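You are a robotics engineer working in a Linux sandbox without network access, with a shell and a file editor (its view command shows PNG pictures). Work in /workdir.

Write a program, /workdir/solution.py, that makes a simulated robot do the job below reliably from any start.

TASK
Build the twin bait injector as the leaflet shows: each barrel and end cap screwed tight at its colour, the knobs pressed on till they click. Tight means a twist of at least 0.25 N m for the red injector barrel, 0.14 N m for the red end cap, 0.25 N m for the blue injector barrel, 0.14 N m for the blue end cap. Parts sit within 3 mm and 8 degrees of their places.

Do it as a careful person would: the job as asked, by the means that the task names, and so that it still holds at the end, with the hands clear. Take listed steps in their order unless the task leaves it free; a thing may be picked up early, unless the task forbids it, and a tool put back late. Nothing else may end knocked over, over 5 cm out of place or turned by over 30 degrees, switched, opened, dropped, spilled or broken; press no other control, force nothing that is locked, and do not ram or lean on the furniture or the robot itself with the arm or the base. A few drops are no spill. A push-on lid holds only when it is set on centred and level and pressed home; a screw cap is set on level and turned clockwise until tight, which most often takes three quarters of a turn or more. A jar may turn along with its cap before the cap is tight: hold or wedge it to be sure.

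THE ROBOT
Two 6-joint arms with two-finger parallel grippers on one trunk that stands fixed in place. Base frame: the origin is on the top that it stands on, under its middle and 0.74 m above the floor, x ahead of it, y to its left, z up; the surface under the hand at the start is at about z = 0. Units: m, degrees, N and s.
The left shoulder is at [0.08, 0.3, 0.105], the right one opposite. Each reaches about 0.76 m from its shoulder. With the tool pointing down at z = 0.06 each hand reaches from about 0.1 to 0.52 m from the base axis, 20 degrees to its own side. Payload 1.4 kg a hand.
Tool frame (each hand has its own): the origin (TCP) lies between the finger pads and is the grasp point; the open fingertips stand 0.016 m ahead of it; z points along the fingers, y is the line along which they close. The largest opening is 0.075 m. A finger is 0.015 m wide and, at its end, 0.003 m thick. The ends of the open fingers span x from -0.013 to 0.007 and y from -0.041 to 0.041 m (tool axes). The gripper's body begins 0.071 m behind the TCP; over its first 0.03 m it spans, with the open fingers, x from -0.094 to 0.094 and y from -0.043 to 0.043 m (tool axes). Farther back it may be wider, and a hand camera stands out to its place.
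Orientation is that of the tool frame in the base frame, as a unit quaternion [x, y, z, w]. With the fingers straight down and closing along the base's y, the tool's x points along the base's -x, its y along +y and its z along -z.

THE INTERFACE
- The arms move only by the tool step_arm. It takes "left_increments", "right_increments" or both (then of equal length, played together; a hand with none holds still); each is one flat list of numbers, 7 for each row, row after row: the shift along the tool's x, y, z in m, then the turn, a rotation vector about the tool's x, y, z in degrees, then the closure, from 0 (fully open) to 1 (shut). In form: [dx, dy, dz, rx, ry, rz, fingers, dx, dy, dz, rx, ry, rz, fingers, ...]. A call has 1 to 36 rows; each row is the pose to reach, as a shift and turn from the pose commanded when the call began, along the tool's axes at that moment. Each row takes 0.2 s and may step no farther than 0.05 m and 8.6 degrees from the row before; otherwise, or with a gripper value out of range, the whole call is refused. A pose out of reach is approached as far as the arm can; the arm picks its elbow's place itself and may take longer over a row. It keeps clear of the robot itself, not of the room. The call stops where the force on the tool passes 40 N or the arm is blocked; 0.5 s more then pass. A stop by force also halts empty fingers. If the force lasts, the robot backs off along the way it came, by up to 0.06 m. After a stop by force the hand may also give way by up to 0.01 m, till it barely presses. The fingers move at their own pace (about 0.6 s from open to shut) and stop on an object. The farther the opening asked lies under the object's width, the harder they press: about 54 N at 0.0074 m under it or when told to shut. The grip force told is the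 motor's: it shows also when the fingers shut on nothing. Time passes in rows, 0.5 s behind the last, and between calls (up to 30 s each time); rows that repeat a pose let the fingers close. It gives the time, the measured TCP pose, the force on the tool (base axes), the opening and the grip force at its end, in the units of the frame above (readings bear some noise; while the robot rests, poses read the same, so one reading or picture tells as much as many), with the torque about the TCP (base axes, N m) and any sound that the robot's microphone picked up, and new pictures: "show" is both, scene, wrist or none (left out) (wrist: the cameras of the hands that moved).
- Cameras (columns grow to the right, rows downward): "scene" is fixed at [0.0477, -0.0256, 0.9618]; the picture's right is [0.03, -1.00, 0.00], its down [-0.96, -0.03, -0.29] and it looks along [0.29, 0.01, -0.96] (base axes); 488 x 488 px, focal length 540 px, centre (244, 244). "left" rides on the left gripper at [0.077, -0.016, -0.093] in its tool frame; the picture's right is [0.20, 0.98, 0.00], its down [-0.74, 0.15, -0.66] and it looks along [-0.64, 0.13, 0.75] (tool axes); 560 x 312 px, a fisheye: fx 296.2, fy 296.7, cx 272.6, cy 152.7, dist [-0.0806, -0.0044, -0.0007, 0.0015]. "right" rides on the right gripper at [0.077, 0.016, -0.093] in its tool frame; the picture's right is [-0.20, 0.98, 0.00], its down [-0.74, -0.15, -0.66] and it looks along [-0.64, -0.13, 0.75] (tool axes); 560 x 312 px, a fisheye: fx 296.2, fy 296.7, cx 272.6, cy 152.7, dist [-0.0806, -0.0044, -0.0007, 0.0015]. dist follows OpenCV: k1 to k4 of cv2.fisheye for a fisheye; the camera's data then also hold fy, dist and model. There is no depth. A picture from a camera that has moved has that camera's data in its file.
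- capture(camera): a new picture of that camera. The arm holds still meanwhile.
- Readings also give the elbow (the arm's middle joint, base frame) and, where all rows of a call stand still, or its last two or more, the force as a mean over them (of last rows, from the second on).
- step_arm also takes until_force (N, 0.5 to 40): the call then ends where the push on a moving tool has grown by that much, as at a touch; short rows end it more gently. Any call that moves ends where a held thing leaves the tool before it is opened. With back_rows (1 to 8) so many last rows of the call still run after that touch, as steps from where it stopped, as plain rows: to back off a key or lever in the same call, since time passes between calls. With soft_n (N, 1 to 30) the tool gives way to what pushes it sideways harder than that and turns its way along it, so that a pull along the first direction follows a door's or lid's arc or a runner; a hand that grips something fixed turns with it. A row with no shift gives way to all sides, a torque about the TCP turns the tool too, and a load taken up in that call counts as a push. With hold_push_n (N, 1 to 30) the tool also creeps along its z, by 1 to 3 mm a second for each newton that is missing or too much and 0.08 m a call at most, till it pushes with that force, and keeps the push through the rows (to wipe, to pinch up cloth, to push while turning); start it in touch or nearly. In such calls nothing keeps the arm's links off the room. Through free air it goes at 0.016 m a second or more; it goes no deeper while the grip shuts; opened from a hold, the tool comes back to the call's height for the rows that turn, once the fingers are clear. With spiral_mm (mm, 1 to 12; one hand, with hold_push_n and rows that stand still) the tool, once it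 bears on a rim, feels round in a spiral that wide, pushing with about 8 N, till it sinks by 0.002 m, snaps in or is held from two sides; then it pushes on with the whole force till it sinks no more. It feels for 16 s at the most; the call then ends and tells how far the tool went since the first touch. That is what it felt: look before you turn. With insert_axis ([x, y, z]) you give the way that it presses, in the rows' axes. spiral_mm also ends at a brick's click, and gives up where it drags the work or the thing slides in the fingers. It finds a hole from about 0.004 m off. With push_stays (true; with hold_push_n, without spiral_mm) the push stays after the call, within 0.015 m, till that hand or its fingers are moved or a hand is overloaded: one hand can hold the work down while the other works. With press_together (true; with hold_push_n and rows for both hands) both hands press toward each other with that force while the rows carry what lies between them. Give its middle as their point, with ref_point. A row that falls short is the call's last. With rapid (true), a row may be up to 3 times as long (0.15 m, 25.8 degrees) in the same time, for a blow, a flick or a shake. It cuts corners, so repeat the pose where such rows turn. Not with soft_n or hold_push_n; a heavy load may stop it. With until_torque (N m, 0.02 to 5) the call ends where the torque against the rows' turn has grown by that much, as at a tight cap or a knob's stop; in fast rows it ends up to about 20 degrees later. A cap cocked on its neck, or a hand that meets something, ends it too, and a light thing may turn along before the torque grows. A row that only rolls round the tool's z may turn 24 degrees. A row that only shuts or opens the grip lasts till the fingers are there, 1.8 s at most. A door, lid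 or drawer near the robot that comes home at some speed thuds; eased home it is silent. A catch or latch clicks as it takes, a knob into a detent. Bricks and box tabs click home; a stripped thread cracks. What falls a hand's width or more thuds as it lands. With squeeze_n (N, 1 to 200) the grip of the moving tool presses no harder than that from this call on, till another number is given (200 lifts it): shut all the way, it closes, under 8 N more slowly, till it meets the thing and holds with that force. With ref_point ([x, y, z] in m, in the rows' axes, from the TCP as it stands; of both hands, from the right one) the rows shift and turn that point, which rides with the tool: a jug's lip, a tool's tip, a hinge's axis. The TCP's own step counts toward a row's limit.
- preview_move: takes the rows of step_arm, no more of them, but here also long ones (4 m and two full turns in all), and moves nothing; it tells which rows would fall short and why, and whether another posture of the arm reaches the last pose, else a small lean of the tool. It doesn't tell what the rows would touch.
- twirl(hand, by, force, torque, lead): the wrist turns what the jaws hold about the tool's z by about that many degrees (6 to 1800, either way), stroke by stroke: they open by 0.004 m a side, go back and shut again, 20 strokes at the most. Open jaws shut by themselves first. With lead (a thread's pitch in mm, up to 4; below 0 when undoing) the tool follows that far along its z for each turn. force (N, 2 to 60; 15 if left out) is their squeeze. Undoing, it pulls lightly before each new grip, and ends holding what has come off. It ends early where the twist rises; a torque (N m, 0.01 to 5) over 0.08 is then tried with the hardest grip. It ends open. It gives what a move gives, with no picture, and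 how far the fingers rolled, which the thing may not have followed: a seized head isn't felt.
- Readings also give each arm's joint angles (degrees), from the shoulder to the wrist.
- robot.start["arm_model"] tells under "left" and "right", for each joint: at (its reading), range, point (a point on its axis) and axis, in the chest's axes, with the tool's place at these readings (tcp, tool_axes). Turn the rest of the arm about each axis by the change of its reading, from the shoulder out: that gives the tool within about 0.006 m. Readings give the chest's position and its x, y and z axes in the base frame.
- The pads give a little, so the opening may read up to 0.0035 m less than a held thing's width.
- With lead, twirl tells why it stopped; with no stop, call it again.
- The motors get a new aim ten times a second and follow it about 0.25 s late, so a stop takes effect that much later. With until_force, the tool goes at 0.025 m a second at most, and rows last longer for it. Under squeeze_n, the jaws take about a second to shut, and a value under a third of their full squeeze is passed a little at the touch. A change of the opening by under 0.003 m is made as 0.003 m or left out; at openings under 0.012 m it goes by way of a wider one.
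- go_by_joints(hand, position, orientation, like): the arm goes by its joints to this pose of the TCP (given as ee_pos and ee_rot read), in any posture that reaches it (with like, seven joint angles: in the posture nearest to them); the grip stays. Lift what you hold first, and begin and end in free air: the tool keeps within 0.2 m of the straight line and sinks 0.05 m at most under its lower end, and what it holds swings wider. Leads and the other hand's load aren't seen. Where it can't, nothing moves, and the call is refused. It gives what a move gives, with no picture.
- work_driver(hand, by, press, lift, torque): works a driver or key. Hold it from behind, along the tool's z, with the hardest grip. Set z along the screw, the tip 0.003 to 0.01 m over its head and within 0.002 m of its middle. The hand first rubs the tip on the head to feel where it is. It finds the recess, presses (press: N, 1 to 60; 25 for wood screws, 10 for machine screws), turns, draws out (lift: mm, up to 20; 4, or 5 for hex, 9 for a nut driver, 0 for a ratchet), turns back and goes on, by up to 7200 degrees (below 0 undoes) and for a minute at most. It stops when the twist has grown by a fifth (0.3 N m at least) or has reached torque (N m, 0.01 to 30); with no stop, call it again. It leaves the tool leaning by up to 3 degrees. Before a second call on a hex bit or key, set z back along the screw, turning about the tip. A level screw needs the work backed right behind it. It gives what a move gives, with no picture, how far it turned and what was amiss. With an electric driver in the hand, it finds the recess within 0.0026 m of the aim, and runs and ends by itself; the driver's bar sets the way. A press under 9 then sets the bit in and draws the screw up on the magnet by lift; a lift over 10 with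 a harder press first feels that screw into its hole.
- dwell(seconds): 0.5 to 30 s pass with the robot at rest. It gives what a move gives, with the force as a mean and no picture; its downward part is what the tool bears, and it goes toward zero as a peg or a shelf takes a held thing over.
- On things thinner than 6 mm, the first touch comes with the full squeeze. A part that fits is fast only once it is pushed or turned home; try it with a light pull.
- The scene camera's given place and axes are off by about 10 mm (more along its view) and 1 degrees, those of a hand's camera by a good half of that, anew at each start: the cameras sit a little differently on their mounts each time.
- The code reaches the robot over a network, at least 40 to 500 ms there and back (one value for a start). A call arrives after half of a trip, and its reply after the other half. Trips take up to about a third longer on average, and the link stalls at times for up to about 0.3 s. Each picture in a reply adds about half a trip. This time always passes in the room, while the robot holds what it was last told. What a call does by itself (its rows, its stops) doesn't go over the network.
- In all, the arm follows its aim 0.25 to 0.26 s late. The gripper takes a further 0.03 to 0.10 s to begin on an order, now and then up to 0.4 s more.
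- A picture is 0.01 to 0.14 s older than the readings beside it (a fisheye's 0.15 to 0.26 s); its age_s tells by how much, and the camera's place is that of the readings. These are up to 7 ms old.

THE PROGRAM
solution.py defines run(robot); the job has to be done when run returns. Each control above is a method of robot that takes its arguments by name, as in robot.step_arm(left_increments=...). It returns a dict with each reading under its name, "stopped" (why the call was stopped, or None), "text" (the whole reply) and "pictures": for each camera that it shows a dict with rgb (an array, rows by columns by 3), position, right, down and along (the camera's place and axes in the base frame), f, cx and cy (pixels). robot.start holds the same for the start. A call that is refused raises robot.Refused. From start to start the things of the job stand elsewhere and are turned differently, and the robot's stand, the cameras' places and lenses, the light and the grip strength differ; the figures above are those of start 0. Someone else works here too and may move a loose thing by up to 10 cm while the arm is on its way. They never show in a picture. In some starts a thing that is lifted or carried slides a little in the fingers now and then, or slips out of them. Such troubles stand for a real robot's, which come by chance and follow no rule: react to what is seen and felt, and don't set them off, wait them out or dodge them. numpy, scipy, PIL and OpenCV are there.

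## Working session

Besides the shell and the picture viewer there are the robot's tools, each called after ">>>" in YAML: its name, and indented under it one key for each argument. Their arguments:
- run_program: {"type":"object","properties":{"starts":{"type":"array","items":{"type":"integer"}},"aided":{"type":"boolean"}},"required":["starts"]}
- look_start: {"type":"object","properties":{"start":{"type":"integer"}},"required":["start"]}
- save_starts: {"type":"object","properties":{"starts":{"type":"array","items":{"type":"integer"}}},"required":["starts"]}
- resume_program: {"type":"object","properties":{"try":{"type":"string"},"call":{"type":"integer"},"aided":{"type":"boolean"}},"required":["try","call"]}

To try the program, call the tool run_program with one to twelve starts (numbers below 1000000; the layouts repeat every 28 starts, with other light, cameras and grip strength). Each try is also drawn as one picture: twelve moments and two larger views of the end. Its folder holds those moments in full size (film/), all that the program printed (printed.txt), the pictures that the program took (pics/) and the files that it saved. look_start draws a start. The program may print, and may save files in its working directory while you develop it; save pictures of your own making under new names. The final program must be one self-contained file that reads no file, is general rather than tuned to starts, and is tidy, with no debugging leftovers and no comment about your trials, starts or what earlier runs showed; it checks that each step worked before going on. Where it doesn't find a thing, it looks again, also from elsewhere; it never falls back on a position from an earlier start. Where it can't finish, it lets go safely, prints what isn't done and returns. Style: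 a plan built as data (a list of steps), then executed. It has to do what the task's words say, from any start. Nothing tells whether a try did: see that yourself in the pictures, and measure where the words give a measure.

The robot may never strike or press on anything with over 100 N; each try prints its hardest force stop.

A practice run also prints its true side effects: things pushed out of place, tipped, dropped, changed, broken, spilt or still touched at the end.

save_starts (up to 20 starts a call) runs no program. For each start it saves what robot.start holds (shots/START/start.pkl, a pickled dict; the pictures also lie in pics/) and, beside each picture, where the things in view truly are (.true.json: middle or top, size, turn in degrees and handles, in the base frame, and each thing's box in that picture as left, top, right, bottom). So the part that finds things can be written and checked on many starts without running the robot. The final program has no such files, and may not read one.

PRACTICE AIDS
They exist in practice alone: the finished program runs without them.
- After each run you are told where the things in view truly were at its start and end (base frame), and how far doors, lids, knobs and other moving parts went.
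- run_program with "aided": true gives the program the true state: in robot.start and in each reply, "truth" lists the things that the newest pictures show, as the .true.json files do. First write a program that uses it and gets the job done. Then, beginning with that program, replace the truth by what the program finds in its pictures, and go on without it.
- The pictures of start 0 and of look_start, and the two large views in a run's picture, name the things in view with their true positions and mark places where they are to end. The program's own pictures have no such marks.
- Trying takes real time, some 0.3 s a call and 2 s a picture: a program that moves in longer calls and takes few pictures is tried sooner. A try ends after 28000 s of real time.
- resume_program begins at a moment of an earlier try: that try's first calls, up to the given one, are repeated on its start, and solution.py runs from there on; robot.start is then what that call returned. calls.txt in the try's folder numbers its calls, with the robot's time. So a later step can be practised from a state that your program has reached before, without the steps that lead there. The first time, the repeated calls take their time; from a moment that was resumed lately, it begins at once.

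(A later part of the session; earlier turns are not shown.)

```bash
cd /workdir; cat src/g_arm.py; cat src/m_plan.py
```

```text
# ---------------------------------------------------------------- moving an arm

OPEN = 75.0
STIFFNESS = np.radians([80, 80, 80, 10, 10, 10])
LAG = np.array([0.42, 1.0, 0.92, 0.72, 0.6, 0.54])
RUN_IN = np.array([0.7, 1.3, -0.7, 0.7, -0.7, 0.7])
SWINGING = np.array([True, False, False, False, True, True])
FINGERTIPS = np.array([0, 0, 15.0])
HIGH_POSTURES = np.array([[0, 85, 60], [-20, 100, 60], [15, 60, 70], [-25, 90, 30], [10, 70, 30]], float)


class Arm:
    """One arm, commanded by its joint angles.

    The joints are soft and have friction, so the aim that the motors hold is tracked apart from
    the reading q, and runs ahead of the wanted path by the lag that the friction causes.
    """

    def __init__(self, robot, name, calibration):
        self.robot, self.name, self.side, self.calibration = robot, name, SIDES[name], calibration
        self.read(robot.start)
        self.aim, self.opening = self.q.copy(), OPEN
        self.trim = np.array([0.13, 0, -0.3, 0, -0.05, 0.04])
        self.held = self.grip = self.held_width = self.gains = self.mate = None
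        self.tracked = False

    def read(self, reply):
        """Takes the joint angles from a reply, sharpened by the finer readings of tool and elbow."""
        told = {key: np.array(reply[f"{self.name}_{key}"]) for key in ("joint angles", "ee_pos", "ee_rot", "elbow")}
        q = (told["joint angles"][[0, 1, 3, 4, 5, 6]] - [0, 0, 0, 0, 90, 0]) * [-self.side, 1, 1, 1, self.side, self.side]
        tool = frame(Rotation.from_quat(told["ee_rot"]).as_matrix(), told["ee_pos"] * 1000)
        frames = chain(self.side, q + 0.01 * np.vstack([np.zeros(6), np.eye(6)]))
        misfit = np.hstack([untwist(inv(tool) @ frames[-1]) / [0.12, 0.12, 0.12, 0.06, 0.06, 0.06],
                            (frames[2][:, :3, 3] - told["elbow"] * 1000) / 0.15])
        slope = (misfit[1:] - misfit[0]) / 0.01
        self.q = q - np.linalg.solve(slope @ slope.T + np.eye(6) / 0.05 ** 2, slope @ misfit[0])
        self.width = reply[f"{self.name}_gripper_width"] * 1000
        self.force, self.reply = reply[f"{self.name}_grasp_force"], reply

    @property
    def tool(self):
        return self.calibration.tool(self.name, self.q, self.aim - self.q)

    def joints(self, tool):
        return self.calibration.joints(self.name, tool)

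    def play(self, aims, **options):
        """Sends joint aims, a fifth of a second apart; steps that are too long are split."""
        rows, last = [], self.aim
        for aim in aims:
            step = untwist(inv(forward(self.side, last)) @ forward(self.side, aim))
            count = int(max(norm(step[:3]) / 44, norm(step[3:]) / 8, np.abs(aim - last).max() / 12)) + 1
            rows += [last + (aim - last) * (k + 1) / count for k in range(count)]
            last = aim
        for first in range(0, len(rows), 36):
            batch = np.array(rows[first:first + 36])
            steps = untwist(inv(forward(self.side, self.aim)) @ forward(self.side, batch)) / [1000, 1000, 1000, 1, 1, 1]
            increments = np.column_stack([steps, np.full(len(batch), 1 - self.opening / OPEN)])
            self.read(self.robot.step_arm(**{f"{self.name}_increments": increments.ravel().tolist()}, **options))
            self.aim = batch[-1]
            reason = self.reply["stopped"]
            if reason:
                self.lose_track(self.reply)
                raise (Slip if "left the tool" in reason else Resistance if "torque grew" in reason else Failure)(reason)
            if "out of reach" in self.reply["text"]:
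                log("   (short)", self.reply["text"].split("out of reach")[1][:150])
                self.aim, self.tracked = self.q.copy(), False
                raise Failure(f"the {self.name} arm fell short")

    def check_free(self):
        """In free air the joints come to rest near their aims."""
        if np.max(np.abs(self.aim - self.q) - LAG) > 3.5:
            self.play([self.aim] * 3)
        if np.max(np.abs(self.aim - self.q) - LAG) > 3.5:
            raise Failure(f"the {self.name} hand is held up by something")

    def lose_track(self, reply):
        """After a stop the motors of both arms aim at about where they are."""
        for arm in (self, self.mate):
            arm.read(reply)
            arm.aim, arm.tracked = arm.q.copy(), False

    def retrack(self):
        """Makes the motors' aim known again, if it is not, by a short move in free air."""
        if not self.tracked:
            tool = forward(self.side, self.aim)
            self.read(self.robot.go_by_joints(hand=self.name, position=(tool[:3, 3] / 1000).tolist(),
                                              orientation=Rotation.from_matrix(tool[:3, :3]).as_quat().tolist()))
            self.tracked = True

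    def jaws(self, opening, squeeze=None):
        self.opening = float(np.clip(opening, 0, OPEN))
        for _ in range(4):
            with suppress(Slip):
                return self.play([self.aim] * 2, **({"squeeze_n": squeeze} if squeeze else {}))
            log("   (jaws slip)", self.width)

    def still_holds(self):
        self.jaws(self.opening)
        return self.width > max(self.held_width - 4, self.opening + 0.4)

    def loading(self, q, force, torque=(0, 0, 0), point=(0, 0, 8)):
        """The extra aim that makes the arm exert a torque, and a force at a point of the tool's frame."""
        q = q + self.calibration.joint_error(self.name, q, 0.0, self.calibration.state)
        point = apply(forward(self.side, q), point)
        return joint_torques(self.side, q, point, np.asarray(force, float), np.asarray(torque, float)) / STIFFNESS

    def lead(self, path):
        """The aims that drag the joints along a path against their friction."""
        aims, reached, sense = [], self.q.copy(), np.zeros(6)
        for q, ahead in zip(path, list(path[1:]) + [path[-1]]):
            moving = np.abs(ahead - reached) > 0.12
            sense = np.where(moving, np.sign(ahead - reached), sense)
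            reached = np.where(moving, ahead, reached)
            aims.append(q + sense * LAG)
        return np.array(aims)

    def follow(self, path, rest=4, force=(0, 0, 0), **options):
        """Moves through joint readings while it exerts a force, and comes to rest."""
        if not len(path) or joint_room(np.array(path)).min() <= min(joint_room(self.q) - 1, 0):
            raise NoWay(f"out of the {self.name} arm's reach")
        aims = list(self.lead(path) + self.loading(np.array(path), force))
        self.play(aims + aims[-1:] * rest, **options)

    def line(self, tool, step=8.0):
        """Joint readings along the straight line to a tool pose, slower toward its end."""
        start = self.tool
        spin = untwist(inv(start) @ tool)[3:]
        count = int(max(norm(tool[:3, 3] - start[:3, 3]) / step, norm(spin) * 1.6 / step)) + 2
        share = np.sin(np.linspace(0, 1.35, count + 1)[1:, None]) / np.sin(1.35)
        poses = start @ twist(share * [0, 0, 0, *spin])
        poses[:, :3, 3] += share * (tool[:3, 3] - start[:3, 3])
        return self.joints(poses)

    def glide(self, tool, step=8.0, rest=4, push=0.0):
        self.follow(self.line(tool, step), rest, -push * UP)

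    def arc(self, point):
        """How a point of the tool's frame moves for one degree of the shoulder alone."""
        shoulder = chain(self.side, self.q)[1]
        return np.radians(np.cross(shoulder[:3, 1], apply(self.tool, point) - shoulder[:3, 3]))

    def settle(self, tool, within, tries, above=0.0, point=FINGERTIPS):
        """Comes to rest so far above a pose that the shoulder alone can lower a point to its place in it.

        The joints stick and slip, but end alike if each takes the same short run. That run is
        repeated, by the joints that are off, until the point is within the given distance.
        """
        goal, running = self.joints(tool) + SHOULDER * above / self.arc(point)[2], np.ones(6, bool)
        if not joint_room(np.array([goal, goal - RUN_IN])).min() > 0:
            raise NoWay(f"out of the {self.name} arm's reach")
        for attempt in range(tries):
            lag = np.sign(RUN_IN) * LAG
            back, end = goal - RUN_IN - lag, goal + lag + self.trim
            rows = [np.where(SHOULDER, back, self.q), back, back, back, *np.linspace(end - RUN_IN, end, 4), *[end] * 4]
            self.play(np.where(running, rows, self.aim))
            self.check_free()
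            miss = running * (goal - self.joints(self.tool))
            self.trim = np.clip(self.trim + 0.4 * np.clip(miss, -0.5, 0.5), -0.8, 0.8)
            error, arc = apply(self.tool, point) - apply(tool, point), self.arc(point)
            outward, across, _ = apply(rz(-self.q[0]), error - arc * error[2] / arc[2])
            log("  settle", np.array([outward, across, error[2] - above]), self.trim)
            running = np.where(SWINGING, abs(across) > within, abs(outward) > within or abs(error[2] - above) > 1.3)
            if not running.any():
                return
            if attempt == 1 and np.abs(miss).max() > 0.6:
                log("  (retrack)", miss)
                self.tracked = False
                self.retrack()

    def dip(self, depth, point=FINGERTIPS):
        """Lowers a point by the shoulder alone, with the other joints braced for a light touch."""
        braced = np.where(SWINGING, self.aim, self.q + self.loading(self.q, -2.5 * UP))
        aims = [np.where(SHOULDER, self.q + LAG - share * depth / self.arc(point)[2], braced) for share in (0.3, 0.65, 1)]
        self.play(aims + aims[-1:] * 4)

    def hoist(self, height):
        """Lifts the fingertips a little by the shoulder alone."""
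        self.play([np.where(SHOULDER, self.q - LAG + height / self.arc(FINGERTIPS)[2], self.aim)] * 4)

    def raised(self, tool, rise):
        """The pose so much higher, leaning outward as far as the arm needs to reach it."""
        outward = rz(heading(tool[:3, 3] - [60, 300 * self.side, 0]))
        pivot = shift(*tool[:3, 3]) @ outward
        poses = shift(z=rise) @ pivot @ ry(-np.arange(0, 60, 2.0)) @ inv(pivot) @ tool
        room = joint_room(self.joints(poses))
        return poses[np.argmax(np.minimum(room, 2.5))]

    def rise(self, height, step=10.0, rest=0):
        """Goes straight up to a height of the tool, leaning outward where it has to."""
        tool = self.tool
        rises = np.linspace(0, height - tool[2, 3], int(max(height - tool[2, 3], 0) / step) + 3)[1:]
        if rises[-1] > 1:
            path = self.joints(np.array([self.raised(tool, rise) for rise in rises]))
            self.follow(path[np.cumprod(joint_room(path) > 0) > 0], rest)

    def cloud(self):
        """Points on the hand and on what it holds, in the tool's frame."""
        if self.held:
            return np.vstack([hand_cloud(self.side, self.width), apply(self.grip, self.held.kind.skin)])
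        return hand_cloud(self.side, self.opening)

    def hand(self):
        """The shapes of the hand, for what they hide from the other camera."""
        return [(BODIES[self.side], self.tool)] + fingers_at(self.tool, self.width)

    def keep_out(self):
        """The space around and above this arm that the other arm stays out of."""
        frames = chain(self.side, self.q)
        return [(shape, shift(z=500) @ frames[link]) for link, shape in KEEP_OUT.items()]

    def body(self, q, cloud):
        """Points on hand and arm at each of these joint readings; those of the arm a little too low."""
        return np.concatenate([apply(self.calibration.tool(self.name, q), cloud), link_cloud(self.side, q) - 6 * UP], -2)

    def room(self, q, cloud, obstacles, headroom):
        return obstacles.clearance(self.body(q, cloud), headroom)

    def route(self, goal, obstacles):
        """Joint readings that lead to the goal through free air, by way of raised postures if need be.

        Points of the hand that seem to touch something already are excused at first.
        """
        def high(q, posture, share):
            return q + share * (np.array([q[0], *posture, q[4] / 2, q[5]]) - q)

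        cloud, ends = self.cloud(), np.array([self.q, goal])
        if joint_room(goal) <= 0:
            raise NoWay(f"out of the {self.name} arm's reach")
        routes = [[]] + [[high(ends.mean(0), posture, share)] for posture in HIGH_POSTURES for share in (0.3, 0.6, 1)]
        routes += [[high(ends[0], posture, first), high(ends[1], posture, second)] for posture in HIGH_POSTURES
                   for first in (0.3, 0.6, 1) for second in (0.3, 0.6, 1)]
        paths = sorted((self.paced([ends[0], *vias, ends[1]]) for vias in routes), key=len)
        start = self.body(self.q, cloud)
        caught = start[:, 2] < obstacles.height(start, 1) + 1
        for headroom, margin in ((22, 16), (12, 11), (6, 7), (3, 4)):
            for path in paths:
                dense = np.concatenate([np.linspace(a, b, 3)[1:] for a, b in zip([self.q, *path], path)])
                places = forward(self.side, dense)[:, :3, 3]
                gone, to_go = (norm(places - places[k]) + 2 * norm(dense - dense[k]) for k in (0, -1))
                care, points = ramp(np.minimum(gone, to_go), 10, 70), self.body(dense, cloud)
                points[np.ix_(gone < 70, caught)] += 2000 * UP
                room = obstacles.clearance(points, (headroom * care)[:, None])
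                if np.all(room >= margin * care - 0.5) and joint_room(dense).min() > min(joint_room(ends).min() - 1, 2):
                    return path
        raise NoWay(f"no free way for the {self.name} arm")

    def paced(self, vias):
        """Rows through the via points that start and end gently."""
        fine = np.concatenate([np.linspace(a, b, 21)[1:] for a, b in zip(vias, vias[1:])])
        fine = np.vstack([vias[0], fine])
        poses = forward(self.side, fine)
        steps = untwist(inv(poses[:-1]) @ poses[1:])
        effort = np.max([norm(steps[:, :3]) / 40, norm(steps[:, 3:]) / 7.4, np.abs(np.diff(fine, axis=0)).max(1) / 10], 0)
        effort = np.concatenate([[0], np.cumsum(effort + 1e-6)])
        pace = np.ones(int(effort[-1] + 2.5))
        pace[0], pace[-2:] = 0.5, (0.6, 0.25)
        marks = np.cumsum(pace) / pace.sum() * effort[-1]
        return np.column_stack([np.interp(marks, effort, column) for column in fine.T])

    def travel(self, goal, obstacles, rest=4):
        self.retrack()
        path = self.route(goal, obstacles)
        self.follow(np.clip(path, LOWER + 0.01, UPPER - 0.01), rest)
        self.check_free()

    def hover(self, tool, rise, obstacles, rest=4):
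        """Travels to so far above a pose; by way of a higher place, if there is no free way."""
        for more in (0, 30, 70):
            with suppress(NoWay):
                self.travel(self.joints(self.raised(tool, rise + more)), obstacles, 0 if more else rest)
                return self.glide(self.raised(tool, rise), rest=rest) if more else None
        raise NoWay(f"no free way for the {self.name} arm")

    def picture(self):
        picture = self.robot.capture(camera=self.name)["pictures"][self.name]
        return Shot(picture, self.name, self.aim, self.width, np.ones(3) if self.gains is None else self.gains)


# ---------------------------------------------------------------- the plan

Step = namedtuple("Step", "skill arguments")
MOST_TRIES = 6

PLAN = [
    Step("look_around", ()),
    Step("bring_block", ()),
    Step("fit", ("insert at red",)),
    Step("fit", ("insert at blue",)),
    Step("fit", ("ring at red",)),
    Step("fit", ("ring at blue",)),
    Step("fit", ("red barrel",)),
    Step("screw", ("red barrel", 0.25)),
    Step("fit", ("blue barrel",)),
    Step("screw", ("blue barrel", 0.25)),
    Step("fit", ("brace",)),
    Step("fit", ("rod at red",)),
    Step("fit", ("rod at blue",)),
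    Step("fit", ("red cap",)),
    Step("screw", ("red cap", 0.14)),
    Step("fit", ("blue cap",)),
    Step("screw", ("blue cap", 0.14)),
    Step("fit", ("link",)),
    Step("fit", ("knob at red",)),
    Step("fit", ("knob at blue",)),
    Step("clear_hands", ()),
]


def title(step):
    return " ".join([step.skill.replace("_", " "), *step.arguments[:1]])


def execute(plan, builder):
    """Does the steps in order, each until it has worked or has failed too often; gives those left undone."""
    done, failures, shaken = set(), Counter(), False
    while len(done) < len(plan):
        step = next(step for step in plan if step not in done)
        if failures[step] >= MOST_TRIES:
            break
        builder.bench.setbacks = failures[step]
        try:
            if shaken:
                builder.recover()
            log("STEP", title(step))
            getattr(builder, step.skill)(*step.arguments)
            done.add(step)
            shaken = False
            checkpoint(builder, title(step))
        except Exception as trouble:
            print(f"{title(step)}: {trouble}")
            log("TROUBLE", title(step), repr(trouble)[:200], "" if isinstance(trouble, Failure) else traceback.format_exc()[-900:])
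            failures[step] += 1
            shaken = True
            if step.skill == "screw":
                done.discard(Step("fit", step.arguments[:1]))
    return [step for step in plan if step not in done]


def run(robot):
    builder = Builder(robot)
    undone = execute(PLAN, builder)
    if undone:
        with suppress(Exception):
            builder.clear_hands()
        print("Not done:", "; ".join(map(title, undone)))
    else:
        print("The injector is built.")
```

```bash
cd /workdir; cat src/j_grips.py; cat src/h_parts.py
```

```text
# ---------------------------------------------------------------- choosing grips

PAD = ConvexHull([(-5.2, 15.5), (6.5, 15.8), (6.7, -60), (-70, -60)]).equations
PAD_POINTS = [(0.5, 6), (0.5, 11), (-4, 9), (3, 12)]
RING_WALL, RING_ASIDE = 6.6, 14.7
HAND_CORNERS = {side: np.vstack([solid[ConvexHull(solid).vertices][::1 if len(solid) < 30 else 6] for solid in gripper_body(side)])
                for side in (1, -1)}


class Handling:
    """How parts of a kind are gripped and fitted.

    Bands are the (radius, from, to) of the stretches that the fingers can press on. The part is
    clear of everything at `entry` above its seat, passes its tight fits at the `gates`, where it has
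    `play` to each side, and is let go at `drop`, held with the tool at most `tilt` off its axis.
    Until it is screwed or pressed home, it rests `proud` of its seat.
    """

    def __init__(self, bands, squeeze, entry, gates, play, tilt, drop=0.0, proud=0.0, slack=0, step=2.0):
        self.bands, self.squeeze, self.entry, self.gates, self.play = bands, squeeze, entry, gates, play
        self.tilt, self.drop, self.proud, self.slack, self.step = tilt, drop, proud, slack, step


HANDLING = {
    "insert": Handling([(8.9, 11, 19), (4.9, 1, 11)], 15, entry=11, gates=[11], play=1.2, tilt=45, drop=3, slack=5),
    "ring": Handling([], 200, entry=25, gates=[], play=0.8, tilt=0, drop=25),
    "barrel": Handling([(19.2, 29.6, 41.7), (16.35, 0, 29.6), (16.35, 41.7, 85)], 30, entry=19, gates=[11], play=1.2, tilt=0,
                       drop=3, proud=4.6, step=6.0),
    "brace": Handling([(22, 0, 8)], 25, entry=43, gates=[43], play=0.7, tilt=20),
    "rod": Handling([(12.5, 0, 12), (5.9, 12, 92)], 25, entry=65.5, gates=[65.5], play=0.6, tilt=40, step=8.0),
    "cap": Handling([(20.8, 0.4, 16)], 20, entry=55, gates=[26, 10], play=1.0, tilt=30, drop=4.4, proud=4.4, slack=20),
    "link": Handling([(9.9, 0, 8)], 25, entry=18, gates=[18], play=0.7, tilt=30),
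    "knob": Handling([(12, 5, 17)], 30, entry=10, gates=[10], play=0.6, tilt=35, drop=3, slack=12)}


def inside_pad(points):
    """How far points in the tool's frame lie within the outline of a finger."""
    return -np.max(points[..., [0, 2]] @ PAD[:, :2].T + PAD[:, 2], -1)


def wall_grips(on_peg):
    """A ring stays round only if it is taken by its wall.

    On its peg there is next to no wall for the inner finger, so the outer one leans down to meet it.
    """
    lean, depths = (15, [1.8]) if on_peg else (0, [1.0, 2.0, 3.0])
    side, depth = (grid.ravel() for grid in np.meshgrid([-1, 1], depths))
    tools = shift(0.5, side * RING_ASIDE, 4 - depth) @ DOWN @ rx(side * lean) @ shift(z=-15.7)
    return inv(tools), np.full(len(side), RING_WALL), 0.0 * side, 1.5 + depth / 2


def grip_options(kind):
    """The sound ways to hold a part: its poses in the tool's frame, the widths, the tilts and the merits."""
    handling, options = HANDLING[kind.name], []
    tilts = np.arange(-50, 51, 5) if kind.symmetric else np.arange(-175, 181, 5)
    longest = min(max(high - low for _, low, high in handling.bands), 22)
    for radius, low, high in handling.bands:
        heights = np.arange(low + 0.25, high, 0.5)
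        wider = [[x * np.sqrt(r * r - radius * radius), 0, z] for r, z0, z1 in handling.bands if r > radius
                 for x in np.linspace(-1, 1, 7) for z in (z0, z1)]
        for x, z in PAD_POINTS:
            for height in np.arange(high + 2, low - 2.1, -handling.step):
                grips = shift(x, 0, z) @ ry(180 + tilts) @ shift(z=-height)
                line = apply(grips, heights[:, None] * UP)
                contact = 0.5 * np.sum((inside_pad(line) > 1) & (line[..., 2] > -10), 1)
                sound = contact >= min(4, 0.7 * (high - low))
                if wider:
                    sound &= inside_pad(apply(grips, wider)).max(1) < -2
                merits = (3 * np.minimum(contact / longest, 1) - abs(height - kind.shape.centre[2]) / 60
                          - norm(np.array([x - 0.5, z - 8])) / 8)
                for along in (0,) if kind.round else (0, -15, 15, -30, 30):
                    options.append((grips[sound] @ shift(along), np.full(sound.sum(), 2 * radius), tilts[sound],
                                    merits[sound] - abs(along) / 15))
    columns = [np.concatenate(column) for column in zip(*options)]
    off_the_palm = apply(columns[0], kind.rim)[..., 2].min(1) > -58
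    return [column[off_the_palm] for column in columns]


class Station:
    """A pose in which an arm is to take or leave a part, coming from `rise` above it.

    The part may have any spin that looks the same, and may be left `slack` degrees askew to settle
    by itself. At a seat the camera should be able to watch it from a good angle.
    """

    def __init__(self, arm, kind, pose, obstacles, rise=25, slack=0, watch=False):
        self.arm, self.kind, self.pose, self.obstacles = arm, kind, pose, obstacles
        self.rise, self.slack, self.watch = rise, slack, watch
        spin, askew = np.meshgrid(np.arange(0, 360, 10 if kind.round else 180), np.unique([-slack, 0, slack]))
        self.poses = pose @ rz(spin.ravel()) @ ry(askew.ravel())
        self.poses[:, 2, 3] += apply(pose, kind.rim)[:, 2].min() - apply(self.poses, kind.rim)[..., 2].min(1)
        self.losses = 1.5 * (askew.ravel() != 0)

    def moved_to(self, pose):
        return Station(self.arm, self.kind, pose, self.obstacles, self.rise, self.slack, self.watch)

    def promise(self, grips, widths):
        """For each grip and each spin of the part, the merit of the arm's posture; minus infinity for none."""
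        if len(grips) > 100:
            return np.vstack([self.promise(grips[k:k + 100], widths[k:k + 100]) for k in range(0, len(grips), 100)])
        tools = self.poses @ inv(grips)[:, None]
        merits, gaps = np.full(tools.shape[:2], -np.inf), np.zeros(tools.shape[:2])
        grip, spin = np.nonzero(tools[..., 2, 2] < -0.45)
        tips = apply(tools[grip, spin], HAND_CORNERS[self.arm.side])
        gaps[grip, spin] = np.min(tips[..., 2] - self.obstacles.height(tips), 1)
        grip, spin = np.nonzero(gaps > 3)
        for side in (1, -1):
            tips = apply(tools[grip, spin] @ shift(y=side * (widths[grip] / 2 + 1.5)), FINGER_TIP * [1, 0, 1])
            free = np.all(tips[..., 2] > self.obstacles.height(tips) + 1, 1)
            grip, spin = grip[free], spin[free]
        tools = tools[grip, spin]
        q = self.arm.joints(np.stack([tools, shift(z=self.rise) @ tools]))
        room = np.minimum(joint_room(q), q[..., 2] - 28).min(0)
        merit = -np.maximum(12 - room, 0) / 5 - (1 + tools[:, 2, 2]) * 3 - np.abs(q[0, :, 5]) / 200 - self.losses[spin]
        merit -= 1.5 * ramp(gaps[grip, spin], 16, 6)
        if self.watch:
            slant = angle_between(apply(tools, MOUNTS[self.arm.name][:3, 3]) - self.pose[:3, 3], UP)
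            merit -= np.maximum(np.abs(slant - 45) - 12, 0) / 6
        merits[grip, spin] = np.where(room > 3, merit, -np.inf)
        return merits

    def best(self, grip, width, promise, headroom=1.8):
        """The merit, the part's pose and the jaws' opening of the best way to be here with this grip."""
        best = (-np.inf, None, None)
        spins = np.argsort(-promise)[:np.sum(np.isfinite(promise))]
        for gap, loss in ((4, 0.0),) if self.kind.name == "ring" else ((8, 0.0), (5, 0.6), (3, 2.0)):
            spins = spins[promise[spins] - loss > best[0]]
            if len(spins):
                q, opening = self.arm.joints(self.poses[spins] @ inv(grip)), min(width + 2 * gap, OPEN)
                room = self.arm.room(q, hand_cloud(self.arm.side, opening), self.obstacles, headroom)
                merits = promise[spins] - loss - np.interp(room, [0, 1, 2, 4, 7, 11], [1e3, 5, 2.5, 1, 0.3, 0])
                if merits.max() > max(best[0], -100):
                    best = merits.max(), self.poses[spins[merits.argmax()]], opening
        return best

    def ease(self, grips, widths, merits):
        """The merit of taking the part here with the best of the most promising grips."""
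        promise = self.promise(grips, widths)
        return max(merits[k] + self.best(grips[k], widths[k], promise[k])[0] for k in np.argsort(-merits - promise.max(1))[:6])


class Transfer:
    """A way for an arm to carry a part: the grip, where and how far open it is taken, and where it goes."""

    def __init__(self, merit=-np.inf, arm=None, grip=None, width=None, start=None, opening=None, sink=None):
        self.merit, self.arm, self.grip, self.width = merit, arm, grip, width
        self.start, self.opening, self.sink = start, opening, sink


def best_transfer(grips, widths, merits, from_here, source, sink, best):
    """The better of `best` and the best transfer from the source to the sink."""
    kept = merits + from_here.max(1) > best.merit
    grips, widths, merits, from_here = grips[kept], widths[kept], merits[kept], from_here[kept]
    to_there = sink.promise(grips, widths)
    bounds = merits + from_here.max(1) + to_there.max(1)
    for k in np.argsort(-bounds)[:120]:
        if bounds[k] <= best.merit + 0.25:
            break
        taking, start, opening = source.best(grips[k], widths[k], from_here[k])
        if merits[k] + taking + to_there[k].max() > best.merit:
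            merit = merits[k] + taking + sink.best(grips[k], widths[k], to_there[k])[0]
            if merit > best.merit:
                best = Transfer(merit, source.arm, grips[k], widths[k], start, opening, sink)
    return best


def free_spots(arm, obstacles, count):
    """Places on the bare table that have room around them and are handy for the arm."""
    room, away = obstacles.distances(1), GRID - [60, 300 * arm.side]
    merit = np.minimum(room, 75) / 15 - np.abs(norm(away) - 300) / 60 - np.maximum(np.abs(heading(away)) - 45, 0) / 20
    merit[(room < 35) | (GRID[..., 0] < 140) | (obstacles.distances(200) < 130) | (GRID[..., 1] * arm.side < 0)] = -np.inf
    spots = []
    while len(spots) < count and np.isfinite(merit.max()):
        spots.append(GRID[np.unravel_index(merit.argmax(), merit.shape)])
        merit[norm(GRID - spots[-1]) < 90] = -np.inf
    return spots


def resting(kind, spot, way, tilt):
    """The pose of a part just above a spot on the table."""
    pose = shift(*spot) @ rz(way) @ ry(tilt) @ shift(*-kind.shape.centre)
    return shift(z=0.5 - apply(pose, kind.shape.corners)[:, 2].min()) @ pose


def seat_station(arm, part, seat, obstacles):
    handling = HANDLING[part.kind.name]
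    return Station(arm, part.kind, shift(z=handling.drop) @ seat, obstacles, handling.entry - handling.drop + 10, watch=True)


def plan_transfer(bench, part, to_seat=True):
    """The next move of a part: to its seat if a grip serves for that, else to a better pose on the table.

    A part that is upside down is first laid on its side; one on its side is stood up.
    """
    kind, obstacles, best = part.kind, bench.obstacles(part), Transfer()
    if kind.name == "ring":
        home = bench.calibration.landmark(f"{part.side} board") @ part.home
        on_peg = norm(part.pose[:3, 3] - home[:3, 3]) < 4 and part.pose[2, 2] > 0.99
        if on_peg:
            part.pose = shift(*part.pose[:2, 3], home[2, 3])
    grips, widths, tilts, merits = wall_grips(on_peg) if kind.name == "ring" else grip_options(kind)
    sources = [Station(arm, kind, part.pose, obstacles) for arm in bench.arms_for(part.centre)]
    sources = [(source, source.promise(grips, widths) - 1.5 * rank + bench.whim(len(source.poses)))
               for rank, source in enumerate(sources)]
    fitting = np.where(np.abs(tilts) <= HANDLING[kind.name].tilt, merits - np.abs(tilts) / 25, -np.inf)
    for source, from_here in sources if to_seat else ():
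        sink = seat_station(source.arm, part, bench.seat(part), obstacles)
        best = best_transfer(grips, widths, fitting, from_here, source, sink, best)
    steep = np.abs(np.abs(tilts) - 52) < 9
    for tilt, loss in ((0, 5), (90, 13))[:1 if kind.symmetric else 2]:
        ways = range(0, 360, 45) if tilt else (0,) if kind.round else (0, 60, 120)
        for source, from_here in sources if best.merit < 2 - loss else ():
            for pose in (resting(kind, spot, way, tilt) for spot in free_spots(source.arm, obstacles, 3) for way in ways):
                sink = Station(source.arm, kind, pose, obstacles, slack=15 if tilt else HANDLING[kind.name].slack)
                onward = Station(source.arm, kind, pose, obstacles).ease(grips[steep], widths[steep], merits[steep]) if tilt else 0
                best = best_transfer(grips, widths, merits + onward - loss, from_here, source, sink, best)
    if best.arm is None:
        raise NoWay(f"no grip was found for the {part.name}")
    return best


# ---------------------------------------------------------------- the parts


class Kind:
    """What parts of one sort share: their shape, their tilt when lying, and how far their colour can be trusted."""

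    def __init__(self, name, shape, lying=None, round=True, symmetric=False, matt=1.0):
        self.name, self.shape, self.round, self.symmetric, self.matt = name, shape, round, symmetric, matt
        self.rests = np.array([0, 180] + ([lying] if lying else []))
        self.skin = skin(shape.solids, 4.0)
        self.height = shape.corners[:, 2].max()
        core = thinned((shape.points - 0.9 * shape.outward)[norm(shape.one - shape.two) > 0], shape.radius / (3 if round else 7))
        self.core = core[shape.distance(core) > -2]
        self.rim = thinned(shape.corners, 5.0)

    def flipped(self, pose):
        return pose @ shift(z=self.height) @ rx(180)

    def tidy(self, pose):
        """The same pose with a round part's y axis level, and a symmetric part's top up."""
        if self.symmetric and pose[2, 2] < 0:
            pose = self.flipped(pose)
        if self.round:
            pose = shift(*pose[:3, 3]) @ rz(heading(pose[:3, 2])) @ ry(angle_between(pose[:3, 2], UP))
        return pose

    def levelled(self, pose):
        """The pose made exactly upright or upside down, if it nearly is."""
        if abs(pose[2, 2]) < 0.997:
            return pose
        return about(apply(pose, self.shape.centre), turning(pose[:3, 2], np.sign(pose[2, 2]) * UP)) @ pose

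    def motion(self, before, after):
        """The least motion that takes the part from one pose to another that it looks the same in."""
        spin = turning(before[:3, 2], after[:3, 2]) if self.round else after @ inv(before)
        middles = [apply(pose, self.shape.centre) for pose in (before, after)]
        return frame(spin[:3, :3], middles[1]) @ shift(*-middles[0])


KINDS = {
    "insert": Kind("insert", INSERT, 68), "ring": Kind("ring", RING, symmetric=True), "rod": Kind("rod", ROD, 94, matt=0.4),
    "knob": Kind("knob", KNOB, 90), "brace": Kind("brace", BRACE, round=False, symmetric=True),
    "link": Kind("link", LINK, round=False, symmetric=True),
    **{f"{colour} barrel": Kind("barrel", barrel_shape(colour), 94) for colour in ("red", "blue")},
    **{f"{colour} cap": Kind("cap", cap_shape(colour)) for colour in ("red", "blue")}}


def shots_of(point, shots, most):
    """The shots that show a point best."""
    showing = [shot for shot in shots if sample(shot.mask, shot.pixels(point)[None])[0] > 0.5]
    return sorted(showing, key=lambda shot: norm(shot.camera[:3, 3] - point))[:most]


def coverage(kind, poses, shots):
    """How much of the part, at each of the poses, falls on its colour; what is hidden counts half."""
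    points, total = apply(poses, kind.core).astype(np.float32), 0.0
    for shot in shots:
        uv = shot.pixels(points)
        total = total + np.mean(sample(shot.mask, uv) * (sample(shot.layer(kind.shape.colour), uv) - 0.5), -1)
    return 0.5 + total / len(shots)


def spill(kind, pose, shots):
    """How much of the rim just outside the part has its colour too."""
    coloured = area = 0.0
    for shot in shots:
        inside = shot.silhouette([(kind.shape, pose)])
        rim = (cv2.dilate(inside, np.ones((9, 9))) - cv2.dilate(inside, np.ones((3, 3)))) * (shot.mask > 0)
        coloured, area = coloured + np.sum(rim * shot.layer(kind.shape.colour)) / 255, area + rim.sum()
    return coloured / (area + 1)


def hole_votes(kind, pose, shots, end, around):
    """Votes for a small hole in the top (end 1) or the bottom (end -1), and none in the other end."""
    for height, facing in ((0, -1), (kind.height, 1)):
        for shot in shots:
            if facing * pose[:3, 2] @ unit(shot.camera[:3, 3] - pose[:3, 3]) > 0.35:
                middle, face = (np.median(shot.colours(shot.pixels(apply(pose, circle(r, height)))), 0) for r in (1.2, around))
                yield end * facing * (2 * ramp(norm(middle - face) / (norm(face) + 1e-6), 0.15, 0.45) - 1)


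def collar_votes(kind, pose, shots):
    """Votes for a barrel's collar being nearer to its bottom than to its top."""
    for shot in shots:
        across = unit(np.cross(UP, apply(inv(pose), shot.camera[:3, 3])))
        for side in (17.9, -17.9):
            uv = shot.pixels(apply(pose, side * across + np.array([[31, 33, 35], [54, 52, 50]])[..., None] * UP))
            lower, upper = sample(shot.layer(kind.shape.colour), uv).mean(1)
            yield (lower - upper) * sample(shot.mask, uv).min()


def right_way_up(kind, pose, shots):
    """The evidence, from -1 to 1, that the part's ends are not the other way round."""
    if kind.name == "barrel":
        return np.clip(sum(collar_votes(kind, pose, shots)), -1, 1)
    holes = {"knob": (-1, 5.6), "cap": (1, 12)}
    return np.clip(sum(hole_votes(kind, pose, shots, *holes[kind.name])), -1, 1) if kind.name in holes else 0.0


def gap_below(kind, poses, ground):
    points = apply(poses, kind.rim)
    return np.min(points[..., 2] - ground.height(points), -1)


def guess_poses(kind, place, shots, ground):
    """Resting poses near a place in which the part covers its colour best, the likeliest first."""
    random, centre, size = np.random.default_rng(0), kind.shape.centre, kind.shape.radius
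    if kind.round:
        turns = [ry(0), ry(180)] * 2 + [rz(yaw + tilt) @ ry(tilt) for yaw in range(0, 360, 60) for tilt in (50, 80, 100)]
    else:
        turns = [rz(yaw) @ rx(roll) for roll in (0, 0, 90) for yaw in range(0, 180, 20)]
    poses = shift(*place) @ np.array(turns)
    poses[:, 2, 3] -= gap_below(kind, poses @ shift(*-centre), ground)
    for scale in np.geomspace(1, 0.08, 14):
        steps = random.normal(size=(len(poses), 9, 6)) * scale * [*[3 + size / 5] * 3, *[12 if kind.round else 4] * 2, 12]
        steps[:, 0], steps[:, 1:5, 3:], steps[:2, :, 3:] = 0, 0, 0
        tries = poses[:, None] @ twist(steps)
        tries[:, 3:7, 2, 3] -= gap_below(kind, tries[:, 3:7] @ shift(*-centre), ground)
        scores = coverage(kind, tries @ shift(*-centre), shots)
        scores -= 0.01 * np.maximum(np.abs(gap_below(kind, tries @ shift(*-centre), ground)) - 1.5, 0)
        poses, best = tries[np.arange(len(tries)), scores.argmax(1)], scores.max(1)
    return [(best[k], poses[k] @ shift(*-centre)) for k in np.argsort(-best)]


def identify(kind, place, shots, others, ground, known=()):
    """The poses that a part near a place may have, each with its merit, the best first."""
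    guesses, starts, axis = guess_poses(kind, place, shots, ground), [], 2 if kind.round else 0
    for score, pose in sorted(guesses, key=lambda guess: abs(guess[1][2, 2]) < 0.9999):
        if score > guesses[0][0] - 0.06 and all(abs(pose[:3, axis] @ other[:3, axis]) < 0.92 for other in starts):
            starts.append(pose)
    fits = [fit_pose(kind.shape, pose, shots, others, (3, 3, 3, 15, 15, 15), (5, 4, 3, 2, 1.5)) for pose in [*known, *starts]]
    if not kind.symmetric:
        fits += [fit_pose(kind.shape, kind.flipped(pose), shots, others, (3, 3, 3, 12, 12, 12), (4, 3, 2, 1.5))
                 for pose, _ in sorted(fits, key=lambda fit: -fit[1])[:5]]
    merits = [share * (1.05 - 0.55 * kind.matt) + kind.matt * (coverage(kind, pose, shots) - 0.5 - spill(kind, pose, shots) / 4)
              - 0.01 * max(abs(gap_below(kind, pose, ground)) - 2, 0) + 0.08 * right_way_up(kind, pose, shots)
              - 0.05 * ramp(np.abs(angle_between(pose[:3, 2], UP) - kind.rests).min(), 4, 12) for pose, share in fits]
    return [(merits[k], kind.tidy(fits[k][0])) for k in np.argsort(merits)[::-1]]


def seek_part(kind, shots, others, ground, trust):
    """The best fit of a part at the places that have most of its colour, weighed by the trust in each place."""
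    blur = kind.shape.radius / 2.5 / CELL
    tint = trust * np.max([cv2.GaussianBlur(floor_map(shots, kind.shape.colour, z), (0, 0), blur) for z in (10, 22, 33)], 0)
    best, least = (0.0, None), max(0.3 * tint.max(), 0.05)
    for _ in range(5):
        if tint.max() < least or best[0] > 0.6:
            break
        cell = np.unravel_index(tint.argmax(), tint.shape)
        place = np.append(GRID[cell], 18)
        tint[norm(GRID - place[:2]) < kind.shape.radius + 8] = 0
        showing = shots_of(place, shots, 4)
        if showing:
            merit, pose = identify(kind, place, showing, others, ground)[0]
            best = max(best, (merit * trust[cell], pose), key=lambda fit: fit[0])
    return best


class Part:
    """One part of the injector: where it lies, and its seat in the block's frame.

    Its guides are groups of parts that show where that seat is, the surest group first.
    It has been brought from when it is taken to its seat until it is set down on the table again.
    """

    def __init__(self, name, kind, side, seat, home=None, guides=()):
        self.name, self.kind, self.side, self.seat, self.home = name, KINDS[kind], side, seat, home
        self.guides = guides
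        self.pose = self.fitted = None
        self.handled, self.brought, self.missed_at = False, False, []

    @property
    def centre(self):
        return apply(self.pose, self.kind.shape.centre)


def parts_list():
    parts = []
    for colour, side in (("red", "left"), ("blue", "right")):
        x, inner = -BOSS_X * SIDES[side], 38 * SIDES[side]
        parts += [Part(f"{colour} barrel", f"{colour} barrel", side, shift(x, 0, 37.6)),
                  Part(f"{colour} cap", f"{colour} cap", side, shift(x, 0, 113.4), guides=[[f"rod at {colour}"], [f"{colour} barrel"]]),
                  Part(f"ring at {colour}", "ring", side, shift(x, 0, BODY_TOP), shift(-inner, -35, 21)),
                  Part(f"rod at {colour}", "rod", side, shift(x, 0, 57.2), shift(inner, 88, BOARD_TOP), [[f"{colour} barrel"]])]
    parts += [Part("brace", "brace", "left", shift(z=79.8), shift(0, -92, 20), [["red barrel", "blue barrel"]]),
              Part("link", "link", "right", shift(z=149.2), shift(0, -92, 20), [["rod at red", "rod at blue"], ["red cap", "blue cap"]])]
    for colour, side in (("red", "left"), ("blue", "right")):
        x = -BOSS_X * SIDES[side]
        parts += [Part(f"insert at {colour}", "insert", side, shift(x, 0, 37.8)),
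                  Part(f"knob at {colour}", "knob", side, shift(x, 0, 157.2), guides=[[f"rod at {colour}"], [f"{colour} cap", "link"]])]
    return {part.name: part for part in parts}
```

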